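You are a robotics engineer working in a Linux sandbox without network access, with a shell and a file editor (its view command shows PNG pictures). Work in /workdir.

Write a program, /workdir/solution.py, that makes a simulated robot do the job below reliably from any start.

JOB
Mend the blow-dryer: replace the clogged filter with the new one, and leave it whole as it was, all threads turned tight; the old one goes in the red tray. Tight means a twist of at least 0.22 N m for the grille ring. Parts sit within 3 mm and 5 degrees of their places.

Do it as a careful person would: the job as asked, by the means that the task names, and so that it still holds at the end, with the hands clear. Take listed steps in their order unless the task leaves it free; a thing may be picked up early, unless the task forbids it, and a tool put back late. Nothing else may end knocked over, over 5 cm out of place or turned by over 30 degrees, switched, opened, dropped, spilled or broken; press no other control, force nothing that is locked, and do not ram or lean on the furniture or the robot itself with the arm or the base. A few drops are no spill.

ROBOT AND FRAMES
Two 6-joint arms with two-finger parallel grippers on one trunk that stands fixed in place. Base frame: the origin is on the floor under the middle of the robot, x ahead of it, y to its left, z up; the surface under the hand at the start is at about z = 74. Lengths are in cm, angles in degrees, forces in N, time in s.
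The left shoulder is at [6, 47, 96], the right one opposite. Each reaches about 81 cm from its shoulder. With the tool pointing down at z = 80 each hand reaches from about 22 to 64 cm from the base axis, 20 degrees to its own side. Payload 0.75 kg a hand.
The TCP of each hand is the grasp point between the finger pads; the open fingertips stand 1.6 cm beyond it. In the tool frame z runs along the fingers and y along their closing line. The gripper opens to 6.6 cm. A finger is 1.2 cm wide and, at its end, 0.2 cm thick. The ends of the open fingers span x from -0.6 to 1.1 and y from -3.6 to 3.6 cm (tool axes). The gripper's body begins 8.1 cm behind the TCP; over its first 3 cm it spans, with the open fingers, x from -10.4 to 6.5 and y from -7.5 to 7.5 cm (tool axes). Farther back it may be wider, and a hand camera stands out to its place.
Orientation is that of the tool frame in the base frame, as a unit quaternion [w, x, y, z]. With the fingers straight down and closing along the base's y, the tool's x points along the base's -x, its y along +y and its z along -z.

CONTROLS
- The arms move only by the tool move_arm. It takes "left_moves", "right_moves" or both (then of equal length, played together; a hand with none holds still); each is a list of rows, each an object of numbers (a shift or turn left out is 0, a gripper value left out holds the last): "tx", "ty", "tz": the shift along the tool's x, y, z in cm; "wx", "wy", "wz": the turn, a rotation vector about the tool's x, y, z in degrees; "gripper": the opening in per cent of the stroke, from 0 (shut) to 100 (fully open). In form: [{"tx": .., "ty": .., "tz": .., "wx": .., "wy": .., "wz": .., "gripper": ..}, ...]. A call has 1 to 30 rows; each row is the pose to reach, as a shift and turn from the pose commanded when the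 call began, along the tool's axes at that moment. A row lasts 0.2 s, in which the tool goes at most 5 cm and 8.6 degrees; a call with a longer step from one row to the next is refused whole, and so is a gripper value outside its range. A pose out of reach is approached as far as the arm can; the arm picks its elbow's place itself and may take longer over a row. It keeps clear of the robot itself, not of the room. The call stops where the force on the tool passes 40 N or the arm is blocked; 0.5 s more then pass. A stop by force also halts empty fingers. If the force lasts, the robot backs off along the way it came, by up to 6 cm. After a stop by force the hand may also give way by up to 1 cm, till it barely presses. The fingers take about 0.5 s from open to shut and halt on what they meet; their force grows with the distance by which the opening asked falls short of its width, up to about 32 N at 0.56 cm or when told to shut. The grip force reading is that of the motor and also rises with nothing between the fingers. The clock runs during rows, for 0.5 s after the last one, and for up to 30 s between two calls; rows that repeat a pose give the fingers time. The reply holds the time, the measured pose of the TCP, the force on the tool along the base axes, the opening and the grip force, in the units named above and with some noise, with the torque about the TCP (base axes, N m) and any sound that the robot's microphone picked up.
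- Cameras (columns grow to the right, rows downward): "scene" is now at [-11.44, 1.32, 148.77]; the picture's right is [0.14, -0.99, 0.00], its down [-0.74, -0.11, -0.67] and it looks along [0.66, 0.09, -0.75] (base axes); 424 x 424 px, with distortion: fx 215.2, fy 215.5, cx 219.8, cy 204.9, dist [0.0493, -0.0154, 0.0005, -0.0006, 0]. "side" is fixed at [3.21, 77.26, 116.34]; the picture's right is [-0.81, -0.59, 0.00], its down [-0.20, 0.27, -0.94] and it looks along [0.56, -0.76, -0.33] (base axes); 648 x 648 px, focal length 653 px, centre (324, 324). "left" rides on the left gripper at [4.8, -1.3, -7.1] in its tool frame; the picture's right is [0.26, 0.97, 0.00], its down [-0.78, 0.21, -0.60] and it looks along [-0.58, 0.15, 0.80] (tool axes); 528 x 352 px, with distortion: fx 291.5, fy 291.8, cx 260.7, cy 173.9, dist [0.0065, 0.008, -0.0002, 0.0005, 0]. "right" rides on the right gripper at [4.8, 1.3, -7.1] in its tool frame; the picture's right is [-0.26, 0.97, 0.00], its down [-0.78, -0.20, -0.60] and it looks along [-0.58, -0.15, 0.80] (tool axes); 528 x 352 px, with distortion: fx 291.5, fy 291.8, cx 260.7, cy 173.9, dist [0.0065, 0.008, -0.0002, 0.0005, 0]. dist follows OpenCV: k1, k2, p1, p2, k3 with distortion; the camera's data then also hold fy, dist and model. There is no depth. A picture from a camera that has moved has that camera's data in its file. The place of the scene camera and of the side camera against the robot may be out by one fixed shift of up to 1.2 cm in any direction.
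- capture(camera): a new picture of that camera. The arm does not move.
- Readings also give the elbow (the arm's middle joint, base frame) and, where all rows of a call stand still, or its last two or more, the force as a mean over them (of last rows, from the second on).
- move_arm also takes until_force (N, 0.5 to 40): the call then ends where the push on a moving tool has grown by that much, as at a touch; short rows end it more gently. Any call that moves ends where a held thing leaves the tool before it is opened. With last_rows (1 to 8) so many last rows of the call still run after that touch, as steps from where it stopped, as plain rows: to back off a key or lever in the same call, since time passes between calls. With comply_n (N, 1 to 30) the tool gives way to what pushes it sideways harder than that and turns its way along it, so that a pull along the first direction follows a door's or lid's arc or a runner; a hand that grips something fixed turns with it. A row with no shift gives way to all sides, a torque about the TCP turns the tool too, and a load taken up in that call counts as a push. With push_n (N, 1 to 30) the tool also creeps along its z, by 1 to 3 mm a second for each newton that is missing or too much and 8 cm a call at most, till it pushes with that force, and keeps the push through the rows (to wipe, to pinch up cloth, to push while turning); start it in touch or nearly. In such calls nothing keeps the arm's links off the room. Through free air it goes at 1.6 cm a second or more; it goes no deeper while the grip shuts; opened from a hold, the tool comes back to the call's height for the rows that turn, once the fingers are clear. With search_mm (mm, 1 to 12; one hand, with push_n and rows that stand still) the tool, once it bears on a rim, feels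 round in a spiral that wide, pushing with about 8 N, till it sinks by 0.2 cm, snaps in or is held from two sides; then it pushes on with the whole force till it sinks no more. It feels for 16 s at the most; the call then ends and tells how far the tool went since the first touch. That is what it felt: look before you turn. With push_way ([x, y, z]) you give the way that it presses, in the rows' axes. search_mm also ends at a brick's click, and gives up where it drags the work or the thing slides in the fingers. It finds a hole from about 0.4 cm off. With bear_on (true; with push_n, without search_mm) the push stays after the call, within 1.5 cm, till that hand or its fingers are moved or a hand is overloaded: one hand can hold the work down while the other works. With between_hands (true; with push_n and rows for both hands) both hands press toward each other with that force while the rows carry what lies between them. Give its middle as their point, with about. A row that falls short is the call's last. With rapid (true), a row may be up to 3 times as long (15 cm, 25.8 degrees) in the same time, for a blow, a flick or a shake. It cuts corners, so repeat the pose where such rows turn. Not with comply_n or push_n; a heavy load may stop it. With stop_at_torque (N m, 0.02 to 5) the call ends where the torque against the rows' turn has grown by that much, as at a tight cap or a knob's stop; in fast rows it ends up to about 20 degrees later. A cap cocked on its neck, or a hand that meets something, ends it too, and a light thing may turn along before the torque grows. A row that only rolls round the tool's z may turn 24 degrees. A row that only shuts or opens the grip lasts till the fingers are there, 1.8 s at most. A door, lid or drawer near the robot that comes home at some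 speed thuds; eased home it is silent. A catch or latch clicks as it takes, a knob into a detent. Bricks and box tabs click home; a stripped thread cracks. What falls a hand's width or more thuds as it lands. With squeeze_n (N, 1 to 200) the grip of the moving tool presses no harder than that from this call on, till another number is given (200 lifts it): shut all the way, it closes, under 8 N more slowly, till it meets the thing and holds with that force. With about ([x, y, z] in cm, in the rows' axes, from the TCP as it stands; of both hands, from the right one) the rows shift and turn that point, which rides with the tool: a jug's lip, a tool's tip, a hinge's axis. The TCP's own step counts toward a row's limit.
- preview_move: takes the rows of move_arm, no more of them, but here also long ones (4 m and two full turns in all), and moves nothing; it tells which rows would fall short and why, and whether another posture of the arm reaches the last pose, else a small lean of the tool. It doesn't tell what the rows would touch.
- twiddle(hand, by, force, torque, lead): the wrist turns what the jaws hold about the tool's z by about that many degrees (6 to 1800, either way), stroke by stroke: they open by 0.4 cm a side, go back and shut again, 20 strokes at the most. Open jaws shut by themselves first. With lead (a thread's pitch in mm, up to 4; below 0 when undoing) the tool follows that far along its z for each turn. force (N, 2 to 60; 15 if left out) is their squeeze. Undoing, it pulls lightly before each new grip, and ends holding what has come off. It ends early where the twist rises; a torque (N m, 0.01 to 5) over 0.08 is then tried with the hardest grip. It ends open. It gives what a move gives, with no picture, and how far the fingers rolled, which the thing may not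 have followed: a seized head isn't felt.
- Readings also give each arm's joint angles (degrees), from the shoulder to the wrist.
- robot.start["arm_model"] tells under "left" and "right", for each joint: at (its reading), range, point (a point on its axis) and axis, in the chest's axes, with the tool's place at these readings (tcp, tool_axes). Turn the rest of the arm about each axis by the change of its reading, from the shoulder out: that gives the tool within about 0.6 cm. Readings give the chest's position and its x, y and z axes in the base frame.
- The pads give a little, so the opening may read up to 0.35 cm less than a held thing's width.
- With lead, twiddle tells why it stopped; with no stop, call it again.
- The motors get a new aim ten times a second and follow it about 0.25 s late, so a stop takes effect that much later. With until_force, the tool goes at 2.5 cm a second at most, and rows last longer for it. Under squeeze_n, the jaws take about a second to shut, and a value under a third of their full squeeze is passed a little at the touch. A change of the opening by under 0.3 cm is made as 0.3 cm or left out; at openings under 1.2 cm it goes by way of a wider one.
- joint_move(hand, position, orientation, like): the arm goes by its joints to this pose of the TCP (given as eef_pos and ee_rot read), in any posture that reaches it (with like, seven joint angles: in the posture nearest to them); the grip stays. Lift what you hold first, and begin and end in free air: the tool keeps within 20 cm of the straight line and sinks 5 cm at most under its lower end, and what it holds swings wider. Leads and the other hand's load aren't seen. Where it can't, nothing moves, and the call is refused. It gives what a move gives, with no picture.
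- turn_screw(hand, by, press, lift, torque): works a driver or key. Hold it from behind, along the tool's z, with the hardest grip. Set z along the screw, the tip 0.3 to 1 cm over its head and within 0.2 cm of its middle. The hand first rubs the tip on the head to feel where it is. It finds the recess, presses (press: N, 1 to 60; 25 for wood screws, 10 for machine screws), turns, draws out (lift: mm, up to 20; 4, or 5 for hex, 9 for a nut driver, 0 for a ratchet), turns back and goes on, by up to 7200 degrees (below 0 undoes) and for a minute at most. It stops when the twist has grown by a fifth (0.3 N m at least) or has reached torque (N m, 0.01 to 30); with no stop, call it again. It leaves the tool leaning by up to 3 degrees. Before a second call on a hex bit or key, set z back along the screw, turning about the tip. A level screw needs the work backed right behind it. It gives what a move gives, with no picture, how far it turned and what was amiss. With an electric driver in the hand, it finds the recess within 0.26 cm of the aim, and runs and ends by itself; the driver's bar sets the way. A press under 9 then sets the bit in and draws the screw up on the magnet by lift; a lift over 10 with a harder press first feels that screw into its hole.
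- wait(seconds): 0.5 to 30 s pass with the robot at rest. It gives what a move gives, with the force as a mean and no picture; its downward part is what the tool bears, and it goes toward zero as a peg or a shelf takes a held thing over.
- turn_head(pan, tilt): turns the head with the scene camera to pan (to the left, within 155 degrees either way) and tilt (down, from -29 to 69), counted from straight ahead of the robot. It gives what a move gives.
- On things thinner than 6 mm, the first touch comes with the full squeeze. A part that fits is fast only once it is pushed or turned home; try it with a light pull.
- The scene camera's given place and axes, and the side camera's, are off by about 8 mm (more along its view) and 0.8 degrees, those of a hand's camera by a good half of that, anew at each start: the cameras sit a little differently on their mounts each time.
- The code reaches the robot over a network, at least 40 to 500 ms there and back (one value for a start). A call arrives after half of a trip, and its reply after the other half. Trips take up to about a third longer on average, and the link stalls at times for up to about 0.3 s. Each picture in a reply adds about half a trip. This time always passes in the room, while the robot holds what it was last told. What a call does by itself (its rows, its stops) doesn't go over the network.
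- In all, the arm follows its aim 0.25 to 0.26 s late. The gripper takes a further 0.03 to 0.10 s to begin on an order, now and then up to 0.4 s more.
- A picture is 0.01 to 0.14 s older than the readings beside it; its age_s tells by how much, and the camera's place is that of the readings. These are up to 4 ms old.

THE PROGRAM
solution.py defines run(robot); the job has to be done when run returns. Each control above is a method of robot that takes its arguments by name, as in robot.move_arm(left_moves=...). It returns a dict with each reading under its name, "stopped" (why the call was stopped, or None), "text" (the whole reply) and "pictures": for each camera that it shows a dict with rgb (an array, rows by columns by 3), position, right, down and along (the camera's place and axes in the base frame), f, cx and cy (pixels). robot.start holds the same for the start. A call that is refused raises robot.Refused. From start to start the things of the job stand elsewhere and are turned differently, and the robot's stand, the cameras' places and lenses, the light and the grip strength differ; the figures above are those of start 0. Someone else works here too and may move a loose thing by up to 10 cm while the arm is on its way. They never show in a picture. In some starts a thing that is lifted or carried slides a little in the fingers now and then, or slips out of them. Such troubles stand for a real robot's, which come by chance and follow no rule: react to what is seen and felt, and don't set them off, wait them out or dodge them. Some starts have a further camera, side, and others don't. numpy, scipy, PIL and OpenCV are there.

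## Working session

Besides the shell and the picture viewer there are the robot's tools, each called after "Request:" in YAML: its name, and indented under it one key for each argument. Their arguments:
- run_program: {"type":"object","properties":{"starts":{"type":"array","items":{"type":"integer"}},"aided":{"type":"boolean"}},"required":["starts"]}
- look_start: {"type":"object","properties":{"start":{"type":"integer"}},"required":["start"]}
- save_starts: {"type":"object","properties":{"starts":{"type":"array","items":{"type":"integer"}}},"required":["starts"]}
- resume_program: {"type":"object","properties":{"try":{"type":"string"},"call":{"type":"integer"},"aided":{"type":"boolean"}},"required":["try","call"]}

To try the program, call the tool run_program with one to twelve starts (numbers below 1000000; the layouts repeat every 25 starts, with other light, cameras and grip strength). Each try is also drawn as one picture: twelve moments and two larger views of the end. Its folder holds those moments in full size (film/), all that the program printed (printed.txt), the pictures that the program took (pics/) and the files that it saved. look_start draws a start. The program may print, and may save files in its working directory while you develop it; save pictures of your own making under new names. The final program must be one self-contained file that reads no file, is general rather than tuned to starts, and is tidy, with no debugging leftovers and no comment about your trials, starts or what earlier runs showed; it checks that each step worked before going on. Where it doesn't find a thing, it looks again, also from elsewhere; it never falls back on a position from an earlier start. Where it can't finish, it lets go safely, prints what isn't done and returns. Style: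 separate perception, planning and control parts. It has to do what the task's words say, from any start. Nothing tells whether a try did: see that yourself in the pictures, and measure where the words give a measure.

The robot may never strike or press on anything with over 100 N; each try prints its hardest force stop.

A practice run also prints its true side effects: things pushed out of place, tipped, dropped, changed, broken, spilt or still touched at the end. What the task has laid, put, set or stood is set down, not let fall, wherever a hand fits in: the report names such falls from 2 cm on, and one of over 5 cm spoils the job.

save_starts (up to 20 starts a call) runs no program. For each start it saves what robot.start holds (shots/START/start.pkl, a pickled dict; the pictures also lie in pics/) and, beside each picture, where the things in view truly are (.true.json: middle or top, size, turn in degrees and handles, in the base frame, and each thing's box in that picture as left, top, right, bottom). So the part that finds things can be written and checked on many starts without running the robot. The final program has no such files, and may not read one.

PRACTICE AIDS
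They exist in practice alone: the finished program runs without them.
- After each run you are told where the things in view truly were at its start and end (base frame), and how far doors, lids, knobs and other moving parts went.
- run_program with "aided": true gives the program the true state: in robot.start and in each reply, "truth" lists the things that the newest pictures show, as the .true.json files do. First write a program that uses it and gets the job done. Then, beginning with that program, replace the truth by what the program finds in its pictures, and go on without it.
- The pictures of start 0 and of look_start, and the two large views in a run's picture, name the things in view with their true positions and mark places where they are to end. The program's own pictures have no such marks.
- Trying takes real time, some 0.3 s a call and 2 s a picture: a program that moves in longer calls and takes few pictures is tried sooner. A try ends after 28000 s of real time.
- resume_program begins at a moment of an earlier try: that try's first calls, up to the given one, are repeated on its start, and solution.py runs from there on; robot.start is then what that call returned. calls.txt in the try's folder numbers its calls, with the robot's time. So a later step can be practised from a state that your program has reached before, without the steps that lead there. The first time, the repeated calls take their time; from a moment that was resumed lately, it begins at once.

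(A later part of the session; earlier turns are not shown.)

```bash
cd /workdir && cat src/6_job.py
```

```text
class Workshop:
    """The two hands, what they know of the table, and how they find, take and put down parts."""
    GRASP_YAWS = (0, 0, 0, 60, -60, 90)     # a grasp that keeps failing is made from other sides

    def __init__(self, robot):
        self.robot = robot
        self.hands = Hand(robot, 'left'), Hand(robot, 'right')
        self.dryer = None                           # the dryer's pose
        self.fitter = None                          # the hand that works on the dryer
        self.places = {}                            # where each part is taken to be
        self.low = np.zeros(GRID.shape[:2], bool)   # where nothing tall stands
        self.view = None                            # the newest picture, from above
        self.yaws = cycle(self.GRASP_YAWS)

    # ---- moving about

    def other(self, hand):
        return next(each for each in self.hands if each is not hand)

    def nearest_hand(self, place):
        return min(self.hands, key=lambda hand: apart(place, hand.arm.shoulder))

    def around(self, hand):
        return Surroundings(self.low, self.dryer, hand.arm)

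    @staticmethod
    def cruise(hand, goal):
        """Rise over all that stands on the table, then go to a high pose."""
        hand.move(frame(max(0, CRUISE_HEIGHT - hand.tool[2, 3]) * UP) @ hand.tool, goal)

    def stand_by(self, hand):
        goal = tool_over(hand.arm.shoulder[:2] * [1, .8] + [26, 0], TABLE + 28)
        if norm((goal - hand.tool)[:3, 3]) > 5:
            self.cruise(hand, goal)

    def go(self, hand, goal):
        if goal is None:
            raise Setback('there is no room for the hand')
        self.stand_by(self.other(hand))
        hand.move(*route(hand.tool, goal, self.dryer))

    @contextmanager
    def attempt(self):
        """After a setback, take empty fingers away from where it happened, and go on."""
        try:
            yield
        except Setback as setback:
            print(f'Setback: {setback}.')
            note('SETBACK', setback)
            for hand in self.hands:
                if not hand.part and hand.tool[2, 3] < CRUISE_HEIGHT - 2:
                    with suppress(Setback):
                        hand.back_off(4)

    def on_neck(self, height):
        return self.dryer @ frame(height * UP)

    def at_neck(self, place):
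        return apart(place, self.dryer[:3, 3]) < 4.5

    # ---- looking

    def look(self, hand=None):
        """A picture of a hand's camera, or else of the scene camera."""
        picture = hand.look() if hand else capture(self.robot, 'scene')
        self.view = TopView(picture)
        near = apart(GRID, picture.pose[:3, 3]) < 1.5 * (picture.pose[2, 3] - TABLE)
        self.low |= near & self.view.seen & (self.view.mat | self.view.red)
        return picture

    def track_dryer(self, picture, shape, spread=DRYER_SWAY):
        fit = locate(picture, shape, self.dryer, spread)
        if fit.score > GOOD_FIT:
            self.dryer = fit.pose
        return fit.score > GOOD_FIT

    def see_held(self, hand, refit=True):
        """A picture without what the hand holds; measures how that sits in the fingers."""
        picture = self.look(hand)
        if refit:
            fit = locate_held(picture, hand.part, hand.tool, hand.in_tool)
            if fit.score > GOOD_FIT:
                hand.in_tool = inv(hand.tool) @ fit.pose
        picture.hide(hand.part.points, hand.held, 3)
        self.view = TopView(picture)
        return picture

    def see(self, hand, part, place):
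        """The part's pose if the hand's camera shows it in the dryer or on the table."""
        picture = self.look(hand)
        if self.at_neck(place):
            if part.sunk:
                self.track_dryer(picture, OPEN_DRYER, DRYER_SHIFT)
            fit = locate_on_neck(picture, part, self.dryer)
            if fit.score > GOOD_FIT:
                if not part.sunk:
                    picture.hide(part.points, fit.pose, 3)
                    self.track_dryer(picture, OPEN_DRYER, DRYER_SHIFT)
                return fit.pose
        spots = [spot for spot in spot_part(picture, part, place, .3) if apart(spot, place) < 14]
        fit = best_fit((locate_lying(picture, part, spot) for spot in spots + [place]), CLEAR_FIT)
        if fit.score < GOOD_FIT:
            return None
        return hand.level(fit.pose, 1) if tilt(fit.pose) < 9 else fit.pose

    def hand_for(self, place, preferred):
        if self.at_neck(place):
            return self.fitter
        return preferred if preferred.arm.leeway(place) > 0 else self.nearest_hand(place)

    def survey(self):
        """Pictures of the table from ever more sides."""
        for hand in self.hands:
            self.stand_by(hand)
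        yield self.look()
        for hand in self.hands:
            for goal in lookouts(hand.arm):
                self.stand_by(self.other(hand))
                self.cruise(hand, goal)
                yield self.look(hand)

    def find(self, part, preferred):
        """Look where the part should be, then all over; gives the hand for it and its pose."""
        last = self.places.get(part, self.dryer[:3, 3])
        spots = (spot for picture in chain(self.survey(), self.survey())
                 for spot in spot_part(picture, part, last, .35)
                 if any(hand.arm.leeway(spot) > -5 for hand in self.hands))
        for place in chain([last], spots, [self.dryer[:3, 3]]):
            hand = self.hand_for(place, preferred)
            view = (tool_over(self.dryer[:3, 3], CRUISE_HEIGHT - 1) if self.at_neck(place)
                    else self.around(hand).view(place))
            if view is None:
                continue
            if norm((view - hand.tool)[:3, 3]) > (2 if self.at_neck(place) else 4):
                self.go(hand, view)
            hand.open()
            pose = self.see(hand, part, place)
            if pose is not None:
                self.places[part] = pose[:3, 3]
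                return self.hand_for(pose[:3, 3], preferred), pose
        raise Unfinished(f'the {part.name} is nowhere to be seen')

    # ---- taking and putting down

    def grasp(self, hand, part, pose):
        """Close in on a part, looking anew at each stage, and take it."""
        band = part.grip if tilt(pose) < 60 else part.girth
        grasp = self.around(hand).grasp(band, pose, next(self.yaws))
        if grasp is None:
            raise Setback(f'the hand cannot get at the {part.name}')
        self.go(hand, backed(grasp, 2.7))
        hand.open(band.width + 1.9)
        for gaps, slack in (((1.5, 0), 1.5), ((0,), .7)):
            seen = self.see(hand, part, pose[:3, 3])
            shift = np.inf if seen is None else transform(seen - pose, band.height * UP)
            if norm(shift) > slack or angle_between(seen[:3, 2], pose[:3, 2]) > 25:
                self.places[part] = (pose if seen is None else seen)[:3, 3]
                raise Setback(f'the {part.name} was not where it had been seen')
            grasp, pose = frame(shift) @ grasp, seen
            for gap in gaps:
                if norm((backed(grasp, gap) - hand.tool)[:3, 3] / [.2, .2, .4]) > 1:
                    hand.settle(backed(grasp, gap))
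        hand.take(part, band, pose)
        self.yaws = cycle(self.GRASP_YAWS)

    def pick_up(self, hand, part, pose):
        self.grasp(hand, part, pose)
        hand.move(frame(3 * UP) @ hand.tool, step=.6)
        self.see_held(hand)

    def set_down(self, hand, goal):
        """Lower what the hand holds until it bears on the table, and leave it there."""
        hand.move(frame(1.2 * UP) @ goal, step=1.2)
        hand.feel_down(goal, beyond=1.5)
        if hand.tool[2, 3] > goal[2, 3] + 1.4:
            hand.move(frame(5 * UP) @ hand.tool)
            raise Setback(f'something lies under the {hand.part.name}')
        hand.release()
        hand.back_off(6)

    def hover(self, hand, place, floor=0.):
        """Bring what the hand holds over a place; gives the pose for putting it down there."""
        for _ in range(3):
            goal = self.around(hand).put_down(hand.part, hand.in_tool, place, floor)
            self.go(hand, None if goal is None else frame(4.5 * UP) @ goal)
            resting = goal @ hand.in_tool
            self.see_held(hand)
            if tilt(inv(resting) @ goal @ hand.in_tool) < 6:
                return holding_pose(goal, hand.in_tool, resting)
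        raise Setback(f'the {hand.part.name} keeps sliding in the fingers')

    def set_aside(self, hand, taker):
        """Put what the hand holds on a bare place from which the taker can fetch it."""
        self.look()
        place = free_place(hand.part, self.view.room(), self.dryer, hand.arm, taker.arm)
        if place is None:
            self.stand_by(hand)
            raise Setback('there is no bare place on the table')
        goal = self.hover(hand, place)
        if self.view.share_at(self.view.mat, place, 0, hand.part.radius + 1.7) < .8:
            raise Setback('something lies where the part was to go')
        self.set_down(hand, goal)

    def bring(self, part, hand, arrived, put):
        """Fetch a part into a hand and put it, until it is seen to have arrived."""
        for _ in range(16):
            holder = next((each for each in self.hands if each.part), None)
            with self.attempt():
                if holder is None:
                    holder, pose = self.find(part, hand)
                    if arrived(pose):
                        return
                    self.pick_up(holder, part, pose)
                if holder is hand and held_well(part, hand.in_tool):
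                    put()
                else:
                    self.set_aside(holder, hand)
            if holder and holder.left_at is not None:
                self.places[part], holder.left_at = holder.left_at, None
        raise Unfinished(f'the {part.name} did not get to its place')


# ======================================================================================
# The job
# ======================================================================================

# In N m as read, with the wrist's friction: the twist that counts as tight, and the one aimed at.
TIGHT_TWIST, AIMED_TWIST = .35, .5
# A part is twisted in only this near the neck; higher up, the ring would cock on the grille's top.
TWIST_HEIGHT = .58


class Repair(Workshop):
    """The steps of the repair."""

    def __init__(self, robot):
        super().__init__(robot)
        self.home = None        # the dryer's pose as it was found
        self.tray = None        # where the tray is taken to be
        self.ring_turns = 0.    # by which the ring is undone
        self.aim = np.zeros(3)  # how far off the dryer's axis the held part has to go

    # ---- the dryer

    def find_dryer(self):
        """Spot the dryer from afar, then fit its shape from above with the nearer hand's camera."""
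        shape = whole_dryer(RING_HOME) + CRADLE
        for picture in self.survey():
            rough = spot_dryer(picture)
            note('rough', rough.score, rough.pose)
            if rough.score < .4:
                continue
            self.dryer = rough.pose
            hand = self.fitter = self.nearest_hand(self.dryer[:3, 3])
            for place in spot_part(picture, NEW_FILTER, self.dryer[:3, 3])[:1]:
                self.places[NEW_FILTER] = place
            for short, rise, spread, weight in ((5, 3, DRYER_SEARCH, 10), (3, 0, DRYER_SHIFT, 50)):
                self.go(hand, tool_over(self.dryer[:2, 3] - [short, 0], CRUISE_HEIGHT + rise))
                if not self.track_dryer(self.look(hand), shape, spread):
                    break
                self.dryer = hand.level(self.dryer, weight)
            else:
                return
        raise Unfinished('the dryer is nowhere to be seen')

    def seated(self, part, pose):
        offset = inv(self.on_neck(part.seat)) @ pose
        note('seated?', offset)
        return norm(offset[:2, 3]) < .35 and -.9 < offset[2, 3] < .4 and tilt(offset) < 6

    def looks_whole(self, ring_height):
        """Whether the ring is seen at that height on the neck, with the grille's top in it."""
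        picture = self.look(self.fitter)
        return (self.track_dryer(picture, whole_dryer(ring_height), DRYER_SHIFT)
                and grille_shows(picture, self.dryer))

    def over_aim(self, height):
        return self.dryer @ frame(self.aim + height * UP)

    @property
    def offset(self):
        """The pose of the held part against its aim."""
        return inv(self.over_aim(0)) @ self.fitter.held

    def watch(self, refit=True):
        """Measure the held part and its aim anew: the neck, or for the ring the grille's top."""
        hand = self.fitter
        picture = self.see_held(hand, refit)
        self.track_dryer(picture, COVERED_DRYER if hand.part is RING else OPEN_DRYER)
        if hand.part is RING and (inv(self.dryer) @ hand.held)[2, 3] > RING.entry + .35:
            fit = locate_through_ring(picture, hand.held, self.dryer)
            if fit.score > CLEAR_FIT:
                self.aim[:2] = (inv(self.dryer) @ fit.pose)[:2, 3]
        note('rel', self.offset, 'aim', self.aim, hand.in_tool)

    def let_go_at_neck(self):
        self.fitter.release()
        self.fitter.back_off(2.7)

    # ---- the thread

    @property
    def ring_height(self):
        return RING_HOME + THREAD_PITCH * np.clip(self.ring_turns, 0, THREAD_TURNS)

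    def grip_ring(self, roll):
        """Take the ring in line with its thread, with the wrist rolled about that far."""
        hand = self.fitter

        def grasp():
            yaw = roll + hand.arm.bearing(self.dryer[:3, 3])
            axes = rotation(swing(UP, self.dryer[:3, 2])) @ tool_axes(yaw)
            return grip_pose(RING.grip, self.on_neck(self.ring_height), axes)

        hand.open()
        for _ in range(4):
            hand.move(backed(grasp(), 2.7))
            if self.track_dryer(self.look(hand), whole_dryer(self.ring_height), DRYER_SHIFT):
                self.home = self.dryer if self.home is None else self.home
                hand.settle(backed(grasp(), 1.4), .17)
                hand.settle(grasp())
                hand.take(RING, RING.grip, self.on_neck(self.ring_height))
                return
            roll *= .8
        raise Setback('the ring is not seen clearly on the dryer')

    def turn_ring(self, roll, step, **options):
        """Turn the held ring until the wrist is rolled that far; tells whether it was stopped."""
        before = self.fitter.joints[ROLL]
        angle = roll - before
        stopped = self.fitter.turn(angle, THREAD_PITCH * angle / 360 * UP, step, **options)
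        self.ring_turns += (self.fitter.joints[ROLL] - before) / 360
        return stopped

    def end_stroke(self):
        """Let go of the ring; a dryer that was dragged aside in its cradle is eased back first."""
        hand = self.fitter
        note('off home', hand.held[:3, 3] - self.home[:3, 3])
        if apart(hand.held[:3, 3], self.home[:3, 3]) > .5:
            self.dryer = frame((self.dryer - self.home)[2, 3] * UP) @ self.home
            goal = frame((hand.held - self.home)[2, 3] * UP) @ self.home
            hand.move(hand.holding(goal), step=.2)
        self.let_go_at_neck()

    def lift_ring(self):
        """Lift the held ring off, unless a short lift shows that the dryer comes along."""
        hand, resting, dryer = self.fitter, self.fitter.tool, self.dryer
        hand.settle(backed(resting, 1.4))
        seen = self.track_dryer(self.see_held(hand), COVERED_DRYER)
        note('lift test', seen, inv(self.dryer) @ hand.held)
        if seen and (inv(self.dryer) @ hand.held)[2, 3] > RING.seat + .85:
            hand.move(backed(resting, 3), step=.6)
            return True
        hand.settle(resting)
        self.dryer = dryer
        return False

    def unscrew_ring(self):
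        self.ring_turns = max(self.ring_turns, 0)
        for _ in range(8):
            self.grip_ring(-ROLL_LIMIT)
            self.turn_ring(ROLL_LIMIT, step=7.5)
            if self.ring_turns > THREAD_TURNS + .5 and self.lift_ring():
                return
            self.end_stroke()
        raise Unfinished('the ring does not come off')

    def tighten_stroke(self):
        """Turn the ring on by one stroke of the wrist; tells whether it is tight then."""
        hand = self.fitter
        self.grip_ring(ROLL_LIMIT)
        hand.feel_down(hand.tool, beyond=.4)
        if self.turn_ring(-ROLL_LIMIT + 15, step=6, stop_at_torque=.15):
            for _ in range(10):
                self.turn_ring(hand.joints[ROLL] - 2, step=6)
                if hand.twist > AIMED_TWIST:
                    break
        tight = hand.twist > TIGHT_TWIST
        note('turns', self.ring_turns, 'twist', hand.twist)
        self.end_stroke()
        return tight

    def tighten_ring(self):
        """Screw the ring on; tells whether it ran down its whole thread and is tight and home."""
        self.ring_turns = THREAD_TURNS
        for _ in range(7):
            with self.attempt():
                if self.tighten_stroke():
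                    return self.ring_turns < .5 and self.looks_whole(RING_HOME)
        return False

    # ---- the parts

    def pick_up(self, hand, part, pose):
        """Take a part and lift it; a ring that may have caught the thread is unscrewed first."""
        offset = inv(self.dryer) @ pose
        if part is not RING or not self.at_neck(pose[:3, 3]):
            super().pick_up(hand, part, pose)
        elif tilt(offset) < 12 and offset[2, 3] < .6:
            self.unscrew_ring()
        else:
            self.grasp(hand, RING, pose)
            if not self.lift_ring():
                self.let_go_at_neck()
                self.unscrew_ring()

    def take_off(self, part):
        """Take a part off the dryer and leave it where the hand that needs it next can fetch it."""
        taker = self.nearest_hand(self.tray) if part is OLD_FILTER else self.fitter
        self.bring(part, self.fitter, lambda pose: not self.at_neck(pose[:3, 3]),
                   partial(self.set_aside, self.fitter, taker))

    def twist_in(self):
        """Straighten a held part that sticks at the neck, and twist it toward the middle."""
        hand = self.fitter
        if tilt(self.offset) > 4:
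            hand.move(hand.holding(self.over_aim(self.offset[2, 3])))
        miss = self.dryer[:3, :2] @ self.offset[:2, 3] * [1, 1, 0]
        hand.turn(-22, -min(norm(miss) + .07, .25) * unit(miss), step=6)

    def insert(self):
        """Lower the held part into its seat, and let go once it is seen to be in."""
        hand, part = self.fitter, self.fitter.part
        self.aim = np.zeros(3)
        self.go(hand, fitting_pose(hand.arm, hand.in_tool, self.over_aim(part.entry + 2.2)))
        self.watch()
        for _ in range(5):
            if not held_well(part, hand.in_tool):
                break
            if self.offset[2, 3] < TWIST_HEIGHT:
                self.twist_in()
            else:
                hand.settle(hand.holding(self.over_aim(part.entry + .7)), tolerance=.1)
                self.watch()
            hand.feel_down(hand.holding(self.over_aim(part.entry)), part.entry - part.seat + .2)
            self.watch(refit=not part.sunk)
            if self.offset[2, 3] < (part.entry + part.seat) / 2:
                self.let_go_at_neck()
                return
        hand.back_off(2)

    def put_in(self, part):
        self.bring(part, self.fitter, partial(self.seated, part), self.insert)

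    def close_dryer(self):
        """Fit the grille and screw the ring on; if anything is amiss, the ring comes off again."""
        for attempt in range(3):
            if attempt:
                self.take_off(RING)
            self.put_in(GRILLE)
            self.put_in(RING)
            if self.looks_whole(RING.seat) and self.tighten_ring():
                return
        raise Unfinished('the ring does not close down on the grille')

    # ---- the tray

    def find_tray(self):
        for tray in map(spot_tray, self.survey()):
            if tray is not None:
                self.tray = tray
                return
        raise Unfinished('the tray is nowhere to be seen')

    def put_in_tray(self, hand):
        """Put down what the hand holds once its own camera shows the tray's middle under it."""
        for tray in chain([self.tray], map(spot_tray, self.survey())):
            for _ in range(3):
                if tray is None:
                    break
                goal = self.hover(hand, tray, TRAY_FLOOR)
                self.tray, tray = tray, spot_tray(self.view.picture)
                note('tray', self.tray, tray)
                if tray is not None and apart(tray, self.tray) < 1.3:
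                    self.set_down(hand, goal)
                    return
        raise Unfinished('the hand does not find its way over the tray')

    def in_tray(self, pose):
        return self.view.share_at(self.view.red, pose[:3, 3], 2.8, 3.5) > .8

    def discard(self):
        self.find_tray()
        hand = self.nearest_hand(self.tray)
        self.bring(OLD_FILTER, hand, self.in_tray, partial(self.put_in_tray, hand))

    # ---- the whole

    def clear_hands(self):
        """Put down whatever is still held, and take the hands away."""
        for hand, _ in product(sorted(self.hands, key=lambda hand: not hand.part), range(4)):
            with suppress(Setback, Unfinished, self.robot.Refused):
                if hand.part:
                    self.set_aside(hand, hand)
                self.stand_by(hand)

    def do(self):
        steps = [('find the tray', self.find_tray),
                 ('find the dryer', self.find_dryer),
                 ('unscrew the ring', partial(self.take_off, RING)),
                 ('take off the grille', partial(self.take_off, GRILLE)),
                 ('take out the clogged filter', partial(self.take_off, OLD_FILTER)),
                 ('put in the new filter', partial(self.put_in, NEW_FILTER)),
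                 ('fit the grille and tighten the ring', self.close_dryer),
                 ('put the clogged filter in the tray', self.discard)]
        try:
            while steps:
                note('STEP', steps[0][0])
                steps[0][1]()
                del steps[0]
            print('The dryer is mended, and the clogged filter lies in the tray.')
        except (Setback, Unfinished, self.robot.Refused) as trouble:
            print(f'Stopped: {trouble}. Not done: {", ".join(name for name, _ in steps)}.')
        self.clear_hands()


def run(robot):
    Repair(robot).do()
```

```bash
cd /workdir && ls; ls -d */ | head -30; cat mk.sh lg.sh ins.sh; cat src/9_dev.py; ls runs 2>/dev/null | tail -30
```

```text
__pycache__
dev
drops.sh
ins.sh
lg.sh
mk.sh
pics
runs
shots
solution.py
src
start0
summ.py
tmp
__pycache__/
dev/
pics/
runs/
shots/
src/
start0/
tmp/
#!/bin/sh
cd /workdir; if [ "$1" = final ]; then cat src/[1-8]_*.py | grep -v '^ *note(' | sed -e :a -e '/^\n*$/{$d;N;ba' -e '}' > solution.py; else cat src/[1-9]_*.py > solution.py; [ -n "$2" ] && sed -i "s/^RESUME=None/RESUME=('$1',$2)/" solution.py; fi; python -m py_compile solution.py; wc -l solution.py
#!/bin/sh
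# lg.sh RUN_DIR : summary; lg.sh RUN_DIR from to : calls
f=/workdir/runs/$1/out.txt
if [ -z "$2" ]; then awk '/^[0-9]+ /{n=$1; if($0~/STOP/)print substr($0,1,220); next} /^   fit/{next} {print n": "substr($0,1,200)}' $f
else awk -v a=$2 -v b=$3 '/^[0-9]+ /{n=$1} n>=a&&n<=b{print substr($0,1,200)}' $f | sed 's/  */ /g'; fi
#!/bin/sh
# ins.sh RUN : insertion contacts
for d in /workdir/runs/$1_*; do printf "%s: " ${d##*start}; python3 - $d <<'P'
import sys,re
o=[];last=''
for l in open(sys.argv[1]+'/out.txt'):
    if re.match(r'\d+ ',l): last=l
    if l.startswith('rel '):
        v=[float(x) for x in re.findall(r'-?\d+\.\d*',l)]; w=float(last.split(' w ')[1].split()[0]); p='R' if w>5 else 'G' if w>3 else 'F'
        if 'insert>go' in last: o.append('|'+p)
        elif 'feel_down' in last or '>turn' in last:
            if p=='R' or v[2]>-.3: o.append('(%.2f %.2f %.2f t%.0f)'%(*v[:3],(v[3]**2+v[4]**2)**.5) if v[2]>.15 or p!='R' else 'in')
    if l.startswith('turns') and float(l.split()[-1])>.2: o.append('T%.2f/%s'%(float(l.split()[1]),l.split()[-1]))
print(' '.join(o))
P
done


# ---- development wrapper (not part of the final file)
import pickle as _pk, traceback as _tb, sys as _sys
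np.set_printoptions(precision=2,suppress=True,linewidth=220)
RESUME=None
LOG=[];FITS=[];_F=open('out.txt','w');_T={}
def note(*a):
    print(*[(f'{x[:3,3]} tilt{swing(UP,x[:3,2]*np.sign(x[2,2]))[:2].round(1)}' if isinstance(x,np.ndarray) and x.shape==(4,4) else x) for x in a],file=_F,flush=True)
def _stack():
    n=[f.name for f in _tb.extract_stack()]; n=n[len(n)-n[::-1].index('run'):]
    return '>'.join(x for x in n if x not in ('do','call','_stack','send','follow','<lambda>','<genexpr>','locate'))
class _Proxy:
    def __init__(s,r): 
        s._r=r; s._old=_pk.load(open(f'/workdir/runs/{RESUME[0]}/log.pkl','rb'))[:RESUME[1]+1] if RESUME else []
        s.start=s._old[0][2] if RESUME else r.start; s.Refused=r.Refused; LOG.append(('start',None,s.start))
    def __getattr__(s,name):
        def call(**k):
            o=s._old[len(LOG)][2] if len(LOG)<len(s._old) else getattr(s._r,name)(**k)
            if len(LOG)<len(s._old): assert s._old[len(LOG)][0].startswith(name),('replay differs',len(LOG),name,s._old[len(LOG)][0])
            st=_stack(); LOG.append((name+':'+st,k,dict(o)))
            for t in o.get('truth') or []: _T[t['name']]=t
            if name=='move_arm':
                h='left' if 'left_moves' in k else 'right'; p=np.array(o[h+'_eef_pos'])
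                tr=' '.join(f"{n[:2]}{t['centre']}y{t['yaw']:.0f}t{t['tilt']}" for n,t in _T.items() if 'centre' in t and norm(p-t['centre'])<6)
                ex={a:b for a,b in o.items() if not a.startswith(('left','right','chest','head')) and a not in ('text','time','stopped','truth','pictures','taken')}
                note(len(LOG)-1,round(o['time']),'>'.join([x for x in st.split('>') if x not in ('play','bring','move')][-2:]),len(k[h+'_moves']),p,'q6',o[h+'_joint angles'][6],'w',o[h+'_gripper_width'],'Fz',o[h+'_contact_force'][2],'Tz',o[h+'_wrist_torque'][2],tr,'STOP '+o['stopped'] if o['stopped'] else '',ex or '')
            return o
        return call
_locate=locate
def locate(picture,shape,expected,*a,**k):
    f=_locate(picture,shape,expected,*a,**k); i=max(j for j,l in enumerate(LOG) if l[2].get('pictures') and not 'scene' in l[2]['pictures'] or j==0)
    FITS.append(dict(i=i,tag=_stack(),cam=picture.pose.copy(),hidden=np.packbits(picture.hidden),shape=[(s.points,s.above,s.below,s.outlined) for s in shape],expected=expected,a=a[:1],pose=f.pose,score=f.score))
    note('   fit',len(FITS)-1,'pic',i,_stack().split('>')[-1],len(shape),f'{f.score:.2f}',f.pose,'d',f.pose[:3,3]-expected[:3,3]); return f
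_run=run
def run(robot):
    try: _run(_Proxy(robot))
    except BaseException: note(_tb.format_exc()); print(_tb.format_exc()[-900:])
    finally: _pk.dump(LOG,open('log.pkl','wb')); _pk.dump(FITS,open('fits.pkl','wb'))
DROPS={}
_pick=Repair.pick_up
def _pick_and_drop(self,hand,part,pose):
    _pick(self,hand,part,pose)
    if DROPS.get(part.name):
        d=DROPS[part.name].pop(0)
        if d is None: return
        off,h,pitch=d; note('DEV DROP',part.name,d)
        self.go(hand,frame(self.dryer[:3,3]+[*off,h],tool_axes(0,pitch)))
        hand.play([hand.command]*2,opening=hand.width+1)
Repair.pick_up=_pick_and_drop
023_start210
023_start212
023_start213
023_start215
023_start217
023_start218
023_start220
023_start222
024_start119
024_start215
024_start222
024_start303
024_start306
024_start309
024_start311
024_start314
024_start316
024_start319
024_start321
024_start324
025_start309
025_start319
025_start402
025_start406
025_start411
025_start413
025_start420
025_start423
025_start434
025_start444
```

```bash
cd /workdir && cat src/1_geometry.py src/2_models.py src/4_planning.py
```

```text
"""Replace the clogged filter of a blow-dryer and put the old one in the red tray.

Lengths are in cm and angles in degrees; a pose is a 4 x 4 matrix in the base frame.
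"""
from contextlib import contextmanager, suppress
from dataclasses import dataclass, replace
from functools import cached_property, partial
from itertools import chain, cycle, islice, product
from operator import attrgetter

import cv2
import numpy as np
from numpy.linalg import inv, norm
from scipy.ndimage import distance_transform_edt, gaussian_filter1d
from scipy.spatial.transform import Rotation

# ======================================================================================
# Geometry
# ======================================================================================

UP = np.array([0., 0., 1.])
FINGERS_DOWN = np.diag([-1., 1., -1.])


def rotation(vector):
    return cv2.Rodrigues(np.radians(np.asarray(vector, float)))[0]


def rotation_vector(axes):
    return np.degrees(Rotation.from_matrix(axes).as_rotvec())


def frame(position=(0, 0, 0), axes=np.eye(3)):
    pose = np.eye(4)
    pose[:3, :3], pose[:3, 3] = axes, position
    return pose


def transform(pose, points):
    return np.asarray(points) @ pose[:3, :3].T + pose[:3, 3]


def unit(vector):
    return vector / (norm(vector, axis=-1, keepdims=True) + 1e-12)


def angle_between(start, end):
    return np.degrees(np.arctan2(norm(np.cross(start, end)), np.dot(start, end)))


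def swing(start, end):
    """The shortest turn from one direction to another, as a rotation vector."""
    return unit(np.cross(start, end)) * angle_between(start, end)


def tilt(pose):
    return angle_between(UP, pose[:3, 2])


def nudged(pose, change):
    """The pose shifted by change[:3] and turned by change[3:], both in its own axes."""
    return pose @ frame(change[:3], rotation(change[3:]))


def apart(places, place):
    """The distance as seen from above."""
    return norm(np.asarray(places)[..., :2] - np.asarray(place)[..., :2], axis=-1)


def robust_fit(residuals, guess, spread, outlier, noise):
    """Gauss-Newton steps that play down outliers; the values stay within about spread of 0."""
    prior = 1 / np.square(spread)
    for _ in range(3):
        errors = residuals(guess)
        slopes = np.stack([residuals(guess + step) - errors
                           for step in 1e-4 * np.eye(len(guess))], 1) / 1e-4
        weighted = slopes.T / ((1 + (errors / outlier) ** 2) * noise) ** 2
        guess = guess - np.linalg.solve(weighted @ slopes + np.diag(prior),
                                        weighted @ errors + prior * guess)
    return guess


# ======================================================================================
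# Shapes of the things and of the gripper
# ======================================================================================

@dataclass(eq=False)
class Solid:
    """A convex body. A shape is a list of them, the uppermost first."""
    points: np.ndarray
    above: tuple = ()       # closed runs of point numbers that show as edges from above
    below: tuple = ()       # and from below
    outlined: bool = True   # whether the outline shows as an edge


def turned(profile, above=(), below=(), outlined=True, count=96):
    """A body of revolution from (radius, height) pairs; above and below pick those that show."""
    angles = np.linspace(0, 2 * np.pi, count, endpoint=False)
    points = [np.c_[r * np.cos(angles), r * np.sin(angles), np.full(count, z)]
              for r, z in profile]
    loops = (tuple(np.arange(count) + count * k for k in side) for side in (above, below))
    return Solid(np.vstack(points), *loops, outlined)


def block(xs, ys, zs, top_only=False):
    corners = [(xs[i], ys[j], z) for z in zs for i, j in ((0, 0), (1, 0), (1, 1), (0, 1))]
    return Solid(np.array(corners, float), (np.arange(4, 8),) * top_only, outlined=not top_only)


def rounded_bar(half_width, half_height, radius, ys, z):
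    angles = (np.arange(48) + .5) * np.pi / 24
    arcs = np.c_[np.cos(angles), np.zeros(48), np.sin(angles)]
    section = radius * arcs + np.sign(arcs) * [half_width - radius, 0, half_height - radius]
    return Solid(np.vstack([section + [0, y, z] for y in ys]))


def raised(shape, height):
    return [replace(solid, points=solid.points + height * UP) for solid in shape]


@dataclass
class Band:
    """A round band of a part that the fingers can take."""
    width: float
    height: float


@dataclass(eq=False)
class Part:
    """A round part; its origin is the middle of its underside."""
    name: str
    shape: list
    face: tuple     # inner radius, outer radius and height of what shows from above
    shade: tuple    # least and greatest brightness against the mat, as logarithms
    tint: tuple     # and redness
    sure_fit: float     # the score above which a fit of its shape is beyond doubt
    grip: Band      # where it is held for fitting
    girth: Band     # where it is held when it has tumbled over
    rests: tuple    # the tilts other than upright in which it can lie
    seat: float     # its height over the neck's rim where it comes to rest
    entry: float = 0.   # and where its close fit begins

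    @property
    def sunk(self):
        """Whether its outline is hidden in the bore once it is seated."""
        return self.seat + self.face[2] < 0

    @property
    def radius(self):
        return self.face[1]

    @cached_property
    def points(self):
        return np.vstack([solid.points for solid in self.shape])

    def lying(self, place, axes=np.eye(3), floor=0.):
        """Its pose when it touches the table, or a floor that high over it, at a place."""
        points = self.points @ axes.T
        middle = (points.min(0) + points.max(0)) / 2
        return frame([*(place[:2] - middle[:2]), TABLE + floor - points[:, 2].min()], axes)


TABLE = 74.
NECK_HEIGHT = 14.5
RING_HOME = -.8
THREAD_PITCH = .2
THREAD_TURNS = 2.
TRAY_SIZE, TRAY_FLOOR, TRAY_RIM = np.array([11., 14.]), .4, 2.6

FILTER_SHAPE = [turned([(.5, 2.4), (.6, 2.2), (.6, .55)], above=[0]), turned([(2.2, .55)]),
                turned([(2.2, .55), (2.2, 0)])]
OLD_FILTER, NEW_FILTER = (
    Part(name, FILTER_SHAPE, face=(0, 2.2, .5), shade=shade, tint=tint, sure_fit=.65,
         grip=Band(1.1, 1.7), girth=Band(4.3, .3), rests=(132,), seat=-1.3)
    for name, shade, tint in (('clogged filter', (-.9, .05), (.08, .3)),
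                              ('new filter', (0., 3.), (-.2, .18))))
GRILLE = Part('grille', [turned([(2., 2.4), (2., .95)]), turned([(2.6, .95), (2.6, .6)]),
                         turned([(2.2, .6), (2.2, 0)])],
              face=(0, 2.6, .9), shade=(-4., -.5), tint=(-.2, .18), sure_fit=.72,
              grip=Band(3.9, 2.), girth=Band(5.1, .8), rests=(112, 180), seat=-.6)
RING = Part('ring', [turned([(2.93, 1.4), (2.05, 1.4), (3., 1.3), (3., 0), (2.7, 0)],
                            above=[0, 1], below=[1, 3, 4], outlined=False)],
            face=(2.05, 2.95, 1.3), shade=(-4., 3.), tint=(-.2, .24), sure_fit=.78,
            grip=Band(5.9, .9), girth=Band(5.9, .7), rests=(90, 180),
            seat=RING_HOME + THREAD_TURNS * THREAD_PITCH, entry=.7)

# The dryer's origin is the middle of its neck's rim; its handle points along -y.
HOUSING = [turned([(3., -1.2), (3.4, -2.47), (3.4, -5.3), (2.28, -11.)]),
           block((-.58, .58), (-7.0, -5.1), (-2.8, -2.4)),
           rounded_bar(1.36, 1.67, .97, (-2., -14.33), -4.48)]
CRADLE = [block((-2.55, -1.55), (-12.79, -10.86), (-6.3, -3.39), top_only=True),
          block((1.55, 2.55), (-12.79, -10.86), (-6.3, -3.39), top_only=True),
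          Solid(block((-2.55, 2.55), (-12.79, -10.86), (-13.76, -6.3)).points, outlined=False),
          block((-3.8, 3.8), (-3.8, 3.8), (-13.76, -11.03), top_only=True),
          block((-4.45, 4.45), (-14.96, 4.94), (-14.5, -13.76))]
NECK = [turned([(2.65, 0), (2.29, 0), (2.65, -1.2)], above=[0, 1], outlined=False)]
OPEN_DRYER = NECK + HOUSING
COVERED_DRYER = raised(GRILLE.shape[:2], GRILLE.seat) + HOUSING


def whole_dryer(ring_height):
    hat = turned([(2., 1.8), (2., ring_height + 1.4)])
    ring = turned([(2.93, 1.4), (3., 1.3), (3., 0)], above=[0], outlined=False)
    return [hat] + raised([ring], ring_height) + HOUSING


FULL_OPENING = 6.6
# The shut finger on the tool's +y side: its straight edges, then its blade and its knuckle.
FINGER_EDGES = (([1.522, 1.518, -1.5], [.881, .22, 1.6], 14),
                ([.881, -.01, 1.6], [-.096, -.01, 1.6], 6),
                ([-.096, -.01, 1.6], [-1.916, .493, -3.5], 18))
FINGER_BODIES = (
    np.array([[.88, 0, 1.6], [-.1, 0, 1.6], [.88, .22, 1.6], [-2.8, .74, -6], [-2.8, 3, -6],
              [2, .53, -3.8], [2, 2.48, -3.8], [2, .7, -6], [2, 2.5, -6]]),
    np.array([[x, y, z] for y in (.65, 2.4)
              for x, z in ((2, -3.8), (2.9, -4.6), (3.25, -5.3), (3.25, -6.2), (1, -6.2))]))
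PAD = np.array([.3, 0, 1.1])    # where the fingers hold a part, in the tool frame
FINGERTIPS = np.array([*product((-.1, .9), (-3.5, 3.5), [1.6])])
# Points on the gripper's rail, cameras, knuckles and wrist, in the tool frame.
GRIPPER_BODY = np.array([*product((-2.8, 0, 2.8), (-7.5, -4, 4, 7.5), [-8.]),
                         *product((4, 6.5), (-3, 0, 3), [-6.]),
                         *product((-10.8, -7), (-2.6, 0, 2.6), [-10.5]),
                         *product((-2.8, 3.2), (-5.8, 5.8), [-4.]),
                         *product((-4, 4), (-4, 4), (-15., -23.))])


# ======================================================================================
# Planning
# ======================================================================================

BASE, SHOULDER, ELBOW, FOREARM, WRIST, ROLL = range(6)
ROLL_LIMIT = 165.
HOVER_HEIGHT = TABLE + 8.5
CRUISE_HEIGHT = TABLE + NECK_HEIGHT + 6.8
# The robot's own body: a platform, and on it a column at each shoulder.
PLATFORM_FRONT, PLATFORM_HEIGHT, COLUMN_RADIUS = 18.3, 9.5, 11.3


class Arm:
    """The kinematics of one arm."""
    REAL_JOINTS = [0, 1, 3, 4, 5, 6]
    WRIST_LENGTH = 20.
    WRIST_REACH = 59.9
    NEAREST, FARTHEST = 18., 59.    # of the tool from the shoulder, as seen from above

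    def __init__(self, start, side):
        model = start['arm_model'][side]
        chest = frame(start['chest position'], np.transpose(start['chest axes']))
        self.rest = np.array(model['at'])[self.REAL_JOINTS]
        self.limits = np.array(model['range'])[self.REAL_JOINTS]
        self.limits[WRIST, 0] = 4
        self.points = transform(chest, model['point'])[self.REAL_JOINTS]
        self.axes = unit(np.array(model['axis'])[self.REAL_JOINTS] @ chest[:3, :3].T)
        self.tool = chest @ frame(model['tcp'], np.transpose(model['tool_axes']))
        self.tool[:3, :3] = rotation(rotation_vector(self.tool[:3, :3]))
        self.shoulder = np.r_[self.points[BASE, :2], self.points[SHOULDER, 2]]
        self.side = np.sign(self.shoulder[1])

    def pose_and_slopes(self, joints):
        """The tool's pose, and its shift and turn for one degree of each joint."""
        pose, points, axes = np.eye(4), [], []
        for point, axis, angle in zip(self.points, self.axes, joints - self.rest):
            points.append(transform(pose, point))
            axes.append(pose[:3, :3] @ axis)
            turn = rotation(axis * angle)
            pose = pose @ frame(point - turn @ point, turn)
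        pose = pose @ self.tool
        return pose, np.c_[np.radians(np.cross(axes, pose[:3, 3] - points)), axes].T

    def pose(self, joints):
        return self.pose_and_slopes(joints)[0]

    def solve(self, goal, joints):
        """The joint angles near the given ones for a pose; its place counts most."""
        weights = np.array([1, 1, 1, .03, .03, .03])
        for _ in range(20):
            pose, slopes = self.pose_and_slopes(joints)
            miss = np.r_[goal[:3, 3] - pose[:3, 3], rotation_vector(goal[:3, :3] @ pose[:3, :3].T)]
            step = np.linalg.lstsq(slopes * weights[:, None], miss * weights, rcond=1e-5)[0]
            joints = joints + step / max(1, abs(step).max() / 15)
            if abs(step).max() < 1e-3:
                break
        return joints

    def small_shift(self, joints, shift):
        """A change of joints: sideways by the wrist, which sticks least, upward by the shoulder."""
        used = [SHOULDER, WRIST, FOREARM if joints[WRIST] > 50 else BASE]
        change, (_, slopes) = np.zeros(6), self.pose_and_slopes(joints)
        change[used] = np.linalg.lstsq(slopes[:3, used], shift, rcond=.1)[0]
        return change

    def bearing(self, place):
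        return np.degrees(np.arctan2(*(place[:2] - self.shoulder[:2])[::-1]))

    def leeway(self, places):
        """How far places lie within that part of the table which the hand gets to from above."""
        distances = apart(places, self.shoulder)
        return np.min([distances - self.NEAREST, self.FARTHEST - distances,
                       places[..., 0] - PLATFORM_FRONT - 4.7], axis=0)

    def allows(self, path, margin=0.):
        return np.all((self.limits[:, 0] + margin <= path) & (path <= self.limits[:, 1] - margin))

    def within_reach(self, pose):
        """The pose, kept off the shoulder and leaning outward as far as the arm's length needs."""
        outward = rotation(self.bearing(pose[:3, 3]) * UP)[:, 0]
        pose = frame(max(0, self.NEAREST - apart(pose[:3, 3], self.shoulder)) * outward) @ pose
        for _ in range(90):
            if norm(transform(pose, [0, 0, -self.WRIST_LENGTH]) - self.shoulder) < self.WRIST_REACH:
                break
            pose = frame(pose[:3, 3], rotation(.5 * np.cross(outward, UP)) @ pose[:3, :3])
        return pose

    def line(self, joints, goal, step):
        """Joint angles along a straight way to the goal; a long roll is made beforehand."""
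        start, goal = self.pose(joints), self.within_reach(goal)
        way, lean = goal[:3, 3] - start[:3, 3], swing(start[:3, 2], goal[:3, 2])
        count = int(max(norm(way) / step, norm(lean) / 4)) + 1
        path = [joints]
        for share in np.linspace(0, 1, count + 1)[1:]:
            pose = frame(start[:3, 3] + share * way, rotation(share * lean) @ start[:3, :3])
            path.append(self.solve(self.within_reach(pose), path[-1]))
        path = np.array(path)
        end, slopes = self.pose_and_slopes(path[-1])
        rest = rotation_vector(goal[:3, :3] @ end[:3, :3].T) @ slopes[3:, ROLL]
        last = np.clip((path[-1, ROLL] + rest + 180) % 360 - 180, *self.limits[ROLL] + [6, -6])
        first = np.clip(joints[ROLL], last - 7 * count, last + 7 * count)
        path[:, ROLL] = np.linspace(first, last, count + 1)
        return list(path[1 if first == joints[ROLL] else 0:])

    def reaches(self, goal):
        """Whether the tool gets to the pose with all joints well within their range."""
        joints = np.array([-self.bearing(goal[:3, 3]), 30, 90, 0, 60, 0])
        path = self.line(joints, goal, step=10)
        miss = inv(goal) @ self.pose(path[-1])
        return (self.allows(path, margin=6) and norm(miss[:3, 3]) < .1
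                and norm(rotation_vector(miss[:3, :3])) < 3)


def tool_axes(yaw, pitch=0.):
    return rotation(yaw * UP) @ FINGERS_DOWN @ rotation([0, pitch, 0])


def tool_over(place, height, yaw=0.):
    return frame([*place[:2], height], tool_axes(yaw))


def backed(tool, distance):
    return tool @ frame([0, 0, -distance])


def grip_pose(band, pose, axes):
    """The tool's pose, with these axes, for taking a part that lies at pose by a band."""
    return frame(transform(pose, band.height * UP) - axes @ PAD, axes)


def holding_pose(tool, in_tool, goal):
    """The tool's pose that brings what it holds to the goal's place and axis."""
    axes = rotation(swing((tool @ in_tool)[:3, 2], goal[:3, 2])) @ tool[:3, :3]
    return frame(goal[:3, 3] - axes @ in_tool[:3, 3], axes)


def fitting_pose(arm, in_tool, goal):
    """A holding pose within reach or nearly so, with the hand turned as little as may be."""
    poses = [holding_pose(frame(axes=tool_axes(arm.side * yaw)), in_tool, goal)
             for yaw in sorted(range(-60, 121, 30), key=abs)]
    return min(poses, key=lambda pose: max(3, tilt(inv(pose) @ arm.within_reach(pose))))


def held_well(part, in_tool):
    """Whether a part sits straight and far enough between the pads to be fitted."""
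    x, _, z = transform(in_tool, part.grip.height * UP) - PAD
    return tilt(in_tool) > 166 and abs(x) < .6 and abs(z) < .7


def distance_to_dryer(places, dryer):
    """From the line through the dryer's body and handle, seen from above."""
    local = (np.asarray(places)[..., :2] - dryer[:2, 3]) @ dryer[:2, :2]
    return np.hypot(local[..., 0], local[..., 1] - np.clip(local[..., 1], -13, 0))


def route(start, goal, dryer):
    """Poses that lead to the goal: low over the table, high wherever the dryer is near."""
    if apart(start[:3, 3], goal[:3, 3]) < 2 and angle_between(start[:3, 0], goal[:3, 0]) < 25:
        return [goal]
    lean = max(norm(pose[:2, 2]) for pose in (start, goal))
    places = np.linspace(start[:3, 3], goal[:3, 3], 60)
    near = places[distance_to_dryer(places, dryer) < 10 + 20 * lean]
    corners = [(places[0], start, HOVER_HEIGHT - 1), (places[-1], goal, HOVER_HEIGHT - 1)]
    if len(near):
        corners[1:1] = [(near[0], start, CRUISE_HEIGHT), (near[-1], goal, CRUISE_HEIGHT)]
    way = [frame([x, y, max(z, least)], pose[:3, :3]) for (x, y, z), pose, least in corners]
    return way + [goal]


def lookouts(arm):
    """High poses from which the hand's camera sees all sides of the table within its reach."""
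    for bearing in -arm.side * np.array([35, 10, 55]):
        place = arm.shoulder + rotation(bearing * UP) @ [45, 0, 0]
        for roll in (0, 75, 150, -75, -150):
            yield tool_over(place, CRUISE_HEIGHT + 2, bearing + roll)


def free_place(part, room, dryer, giver, taker):
    """A place with room for a part that the giving arm gets to, and if may be the taking one."""
    room = np.minimum(np.minimum(room, distance_to_dryer(GRID, dryer) - 6), 9)
    detour = apart(GRID, dryer[:2, 3]) + apart(GRID, giver.shoulder)
    giving, taking = giver.leeway(GRID), taker.leeway(GRID)
    scores = room - .04 * detour + 20 * (taking > 3) + .6 * np.minimum(taking, 10)
    fits = (room > part.radius + 2) & (giving > 3)
    return next(iter(best_places(np.where(fits, scores, -np.inf), -np.inf, 1)), None)


class Surroundings:
    """The tall things on the table, for choosing poses of one arm's tool that clear them."""
    AMPLE = 2.5
    TURNS = [tool_axes(*turn) for turn in product(range(-180, 180, 10), range(-60, 61, 10))]

    def __init__(self, low, dryer, arm):
        depths = CELL * distance_transform_edt(~low)
        bulky = (depths > 0) & (CELL * distance_transform_edt(depths < 3.5) < 4.5)
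        heights = np.minimum(1 + 2 * depths, 22) * bulky
        heights[distance_to_dryer(GRID, dryer) < 2.7] = 12.
        heights[apart(GRID, dryer[:2, 3]) < 3.6] = 17.
        heights[GRID[..., 0] < PLATFORM_FRONT + 4] = 0.
        heights[GRID[..., 0] < PLATFORM_FRONT] = PLATFORM_HEIGHT
        heights[apart(GRID, arm.shoulder) < COLUMN_RADIUS] = 30.
        self.tops = np.dstack([GRID, TABLE + heights])[::3, ::3][heights[::3, ::3] > 0]
        self.dryer, self.arm = dryer, arm

    def clearance(self, tool):
        if norm(tool[:3, 3] - transform(self.dryer, 3 * UP)) < 4:
            return self.AMPLE
        points = transform(tool, np.r_[GRIPPER_BODY, FINGERTIPS])
        if points[:len(GRIPPER_BODY), 2].min() < TABLE + 2:
            return 0.
        gaps = points[:, None] - self.tops[apart(self.tops, tool[:3, 3]) < 24]
        gaps[..., 2] = np.maximum(gaps[..., 2], 0)
        return norm(gaps, axis=2).min(initial=self.AMPLE)

    def choose(self, options, yaw=0.):
        """Of (tool pose, cost) pairs, the cheapest and clearest within reach, best at that yaw."""
        best, least, closing = None, np.inf, tool_axes(yaw)[:, 1]
        priced = [(tool, cost + .3 * norm(tool[:3, 1] - closing)) for tool, cost in options]
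        for tool, cost in sorted(priced, key=lambda option: option[1]):
            if cost >= least:
                break
            clearance = self.clearance(tool)
            total = cost + self.AMPLE - clearance
            if clearance > .6 and total < least and self.arm.reaches(tool):
                best, least = tool, total
        return best

    def view(self, place):
        """A pose a little short of a place, from which the hand's camera sees it well."""
        return self.choose((tool_over(place, height, yaw) @ frame([3, 0, 0]), cost)
                           for height, cost in ((HOVER_HEIGHT + 1.5, 0), (CRUISE_HEIGHT, 1.4))
                           for yaw in range(-180, 180, 15))

    def grasp(self, band, pose, yaw):
        """A pose for taking a part: shutting across its axis, and as nearly along it as may be."""
        axis = pose[:3, 2] if tilt(pose) > 8 else UP
        options = []
        for axes in self.TURNS:
            tool, skew = grip_pose(band, pose, axes), abs(axes[:, 1] @ axis)
            tool[2, 3] += max(0, TABLE + .1 - transform(tool, FINGERTIPS)[:, 2].min())
            if skew < .1:
                options.append((tool, 5 * skew + .1 * angle_between(-axes[:, 2], axis)))
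        return self.choose(options, yaw)

    def put_down(self, part, in_tool, place, floor=0.):
        """A pose in which the held part touches the table, as nearly upright as may be."""
        poses = [part.lying(place, axes @ in_tool[:3, :3], floor) for axes in self.TURNS]
        tool = self.choose((pose @ inv(in_tool), .1 * tilt(pose)) for pose in poses)
        if tool is not None and tilt(tool @ in_tool) < 9:
            return holding_pose(tool, in_tool, part.lying(place, floor=floor))
        return tool
```

```bash
cd /workdir && for d in 025_start309 025_start319 025_start406; do echo == $d; ./lg.sh $d | grep -n -i "SETBACK\|STEP" ; done
```

```text
== 025_start309
3:: STEP find the tray
6:3: STEP find the dryer
8:9: STEP unscrew the ring
12:64: STEP take off the grille
13:93: STEP take out the clogged filter
14:127: STEP put in the new filter
20:156: STEP fit the grille and tighten the ring
36:267: SETBACK the fingers missed the ring
41:287: STEP put the clogged filter in the tray
== 025_start319
3:: STEP find the tray
6:3: STEP find the dryer
8:9: STEP unscrew the ring
12:58: STEP take off the grille
13:86: STEP take out the clogged filter
14:109: STEP put in the new filter
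20:144: STEP fit the grille and tighten the ring
40:245: STEP put the clogged filter in the tray
== 025_start406
3:: STEP find the tray
6:3: STEP find the dryer
8:9: STEP unscrew the ring
10:32: SETBACK the fingers missed the ring
13:70: STEP take off the grille
14:98: STEP take out the clogged filter
15:120: STEP put in the new filter
21:148: STEP fit the grille and tighten the ring
38:237: SETBACK the fingers missed the ring
43:257: STEP put the clogged filter in the tray
```

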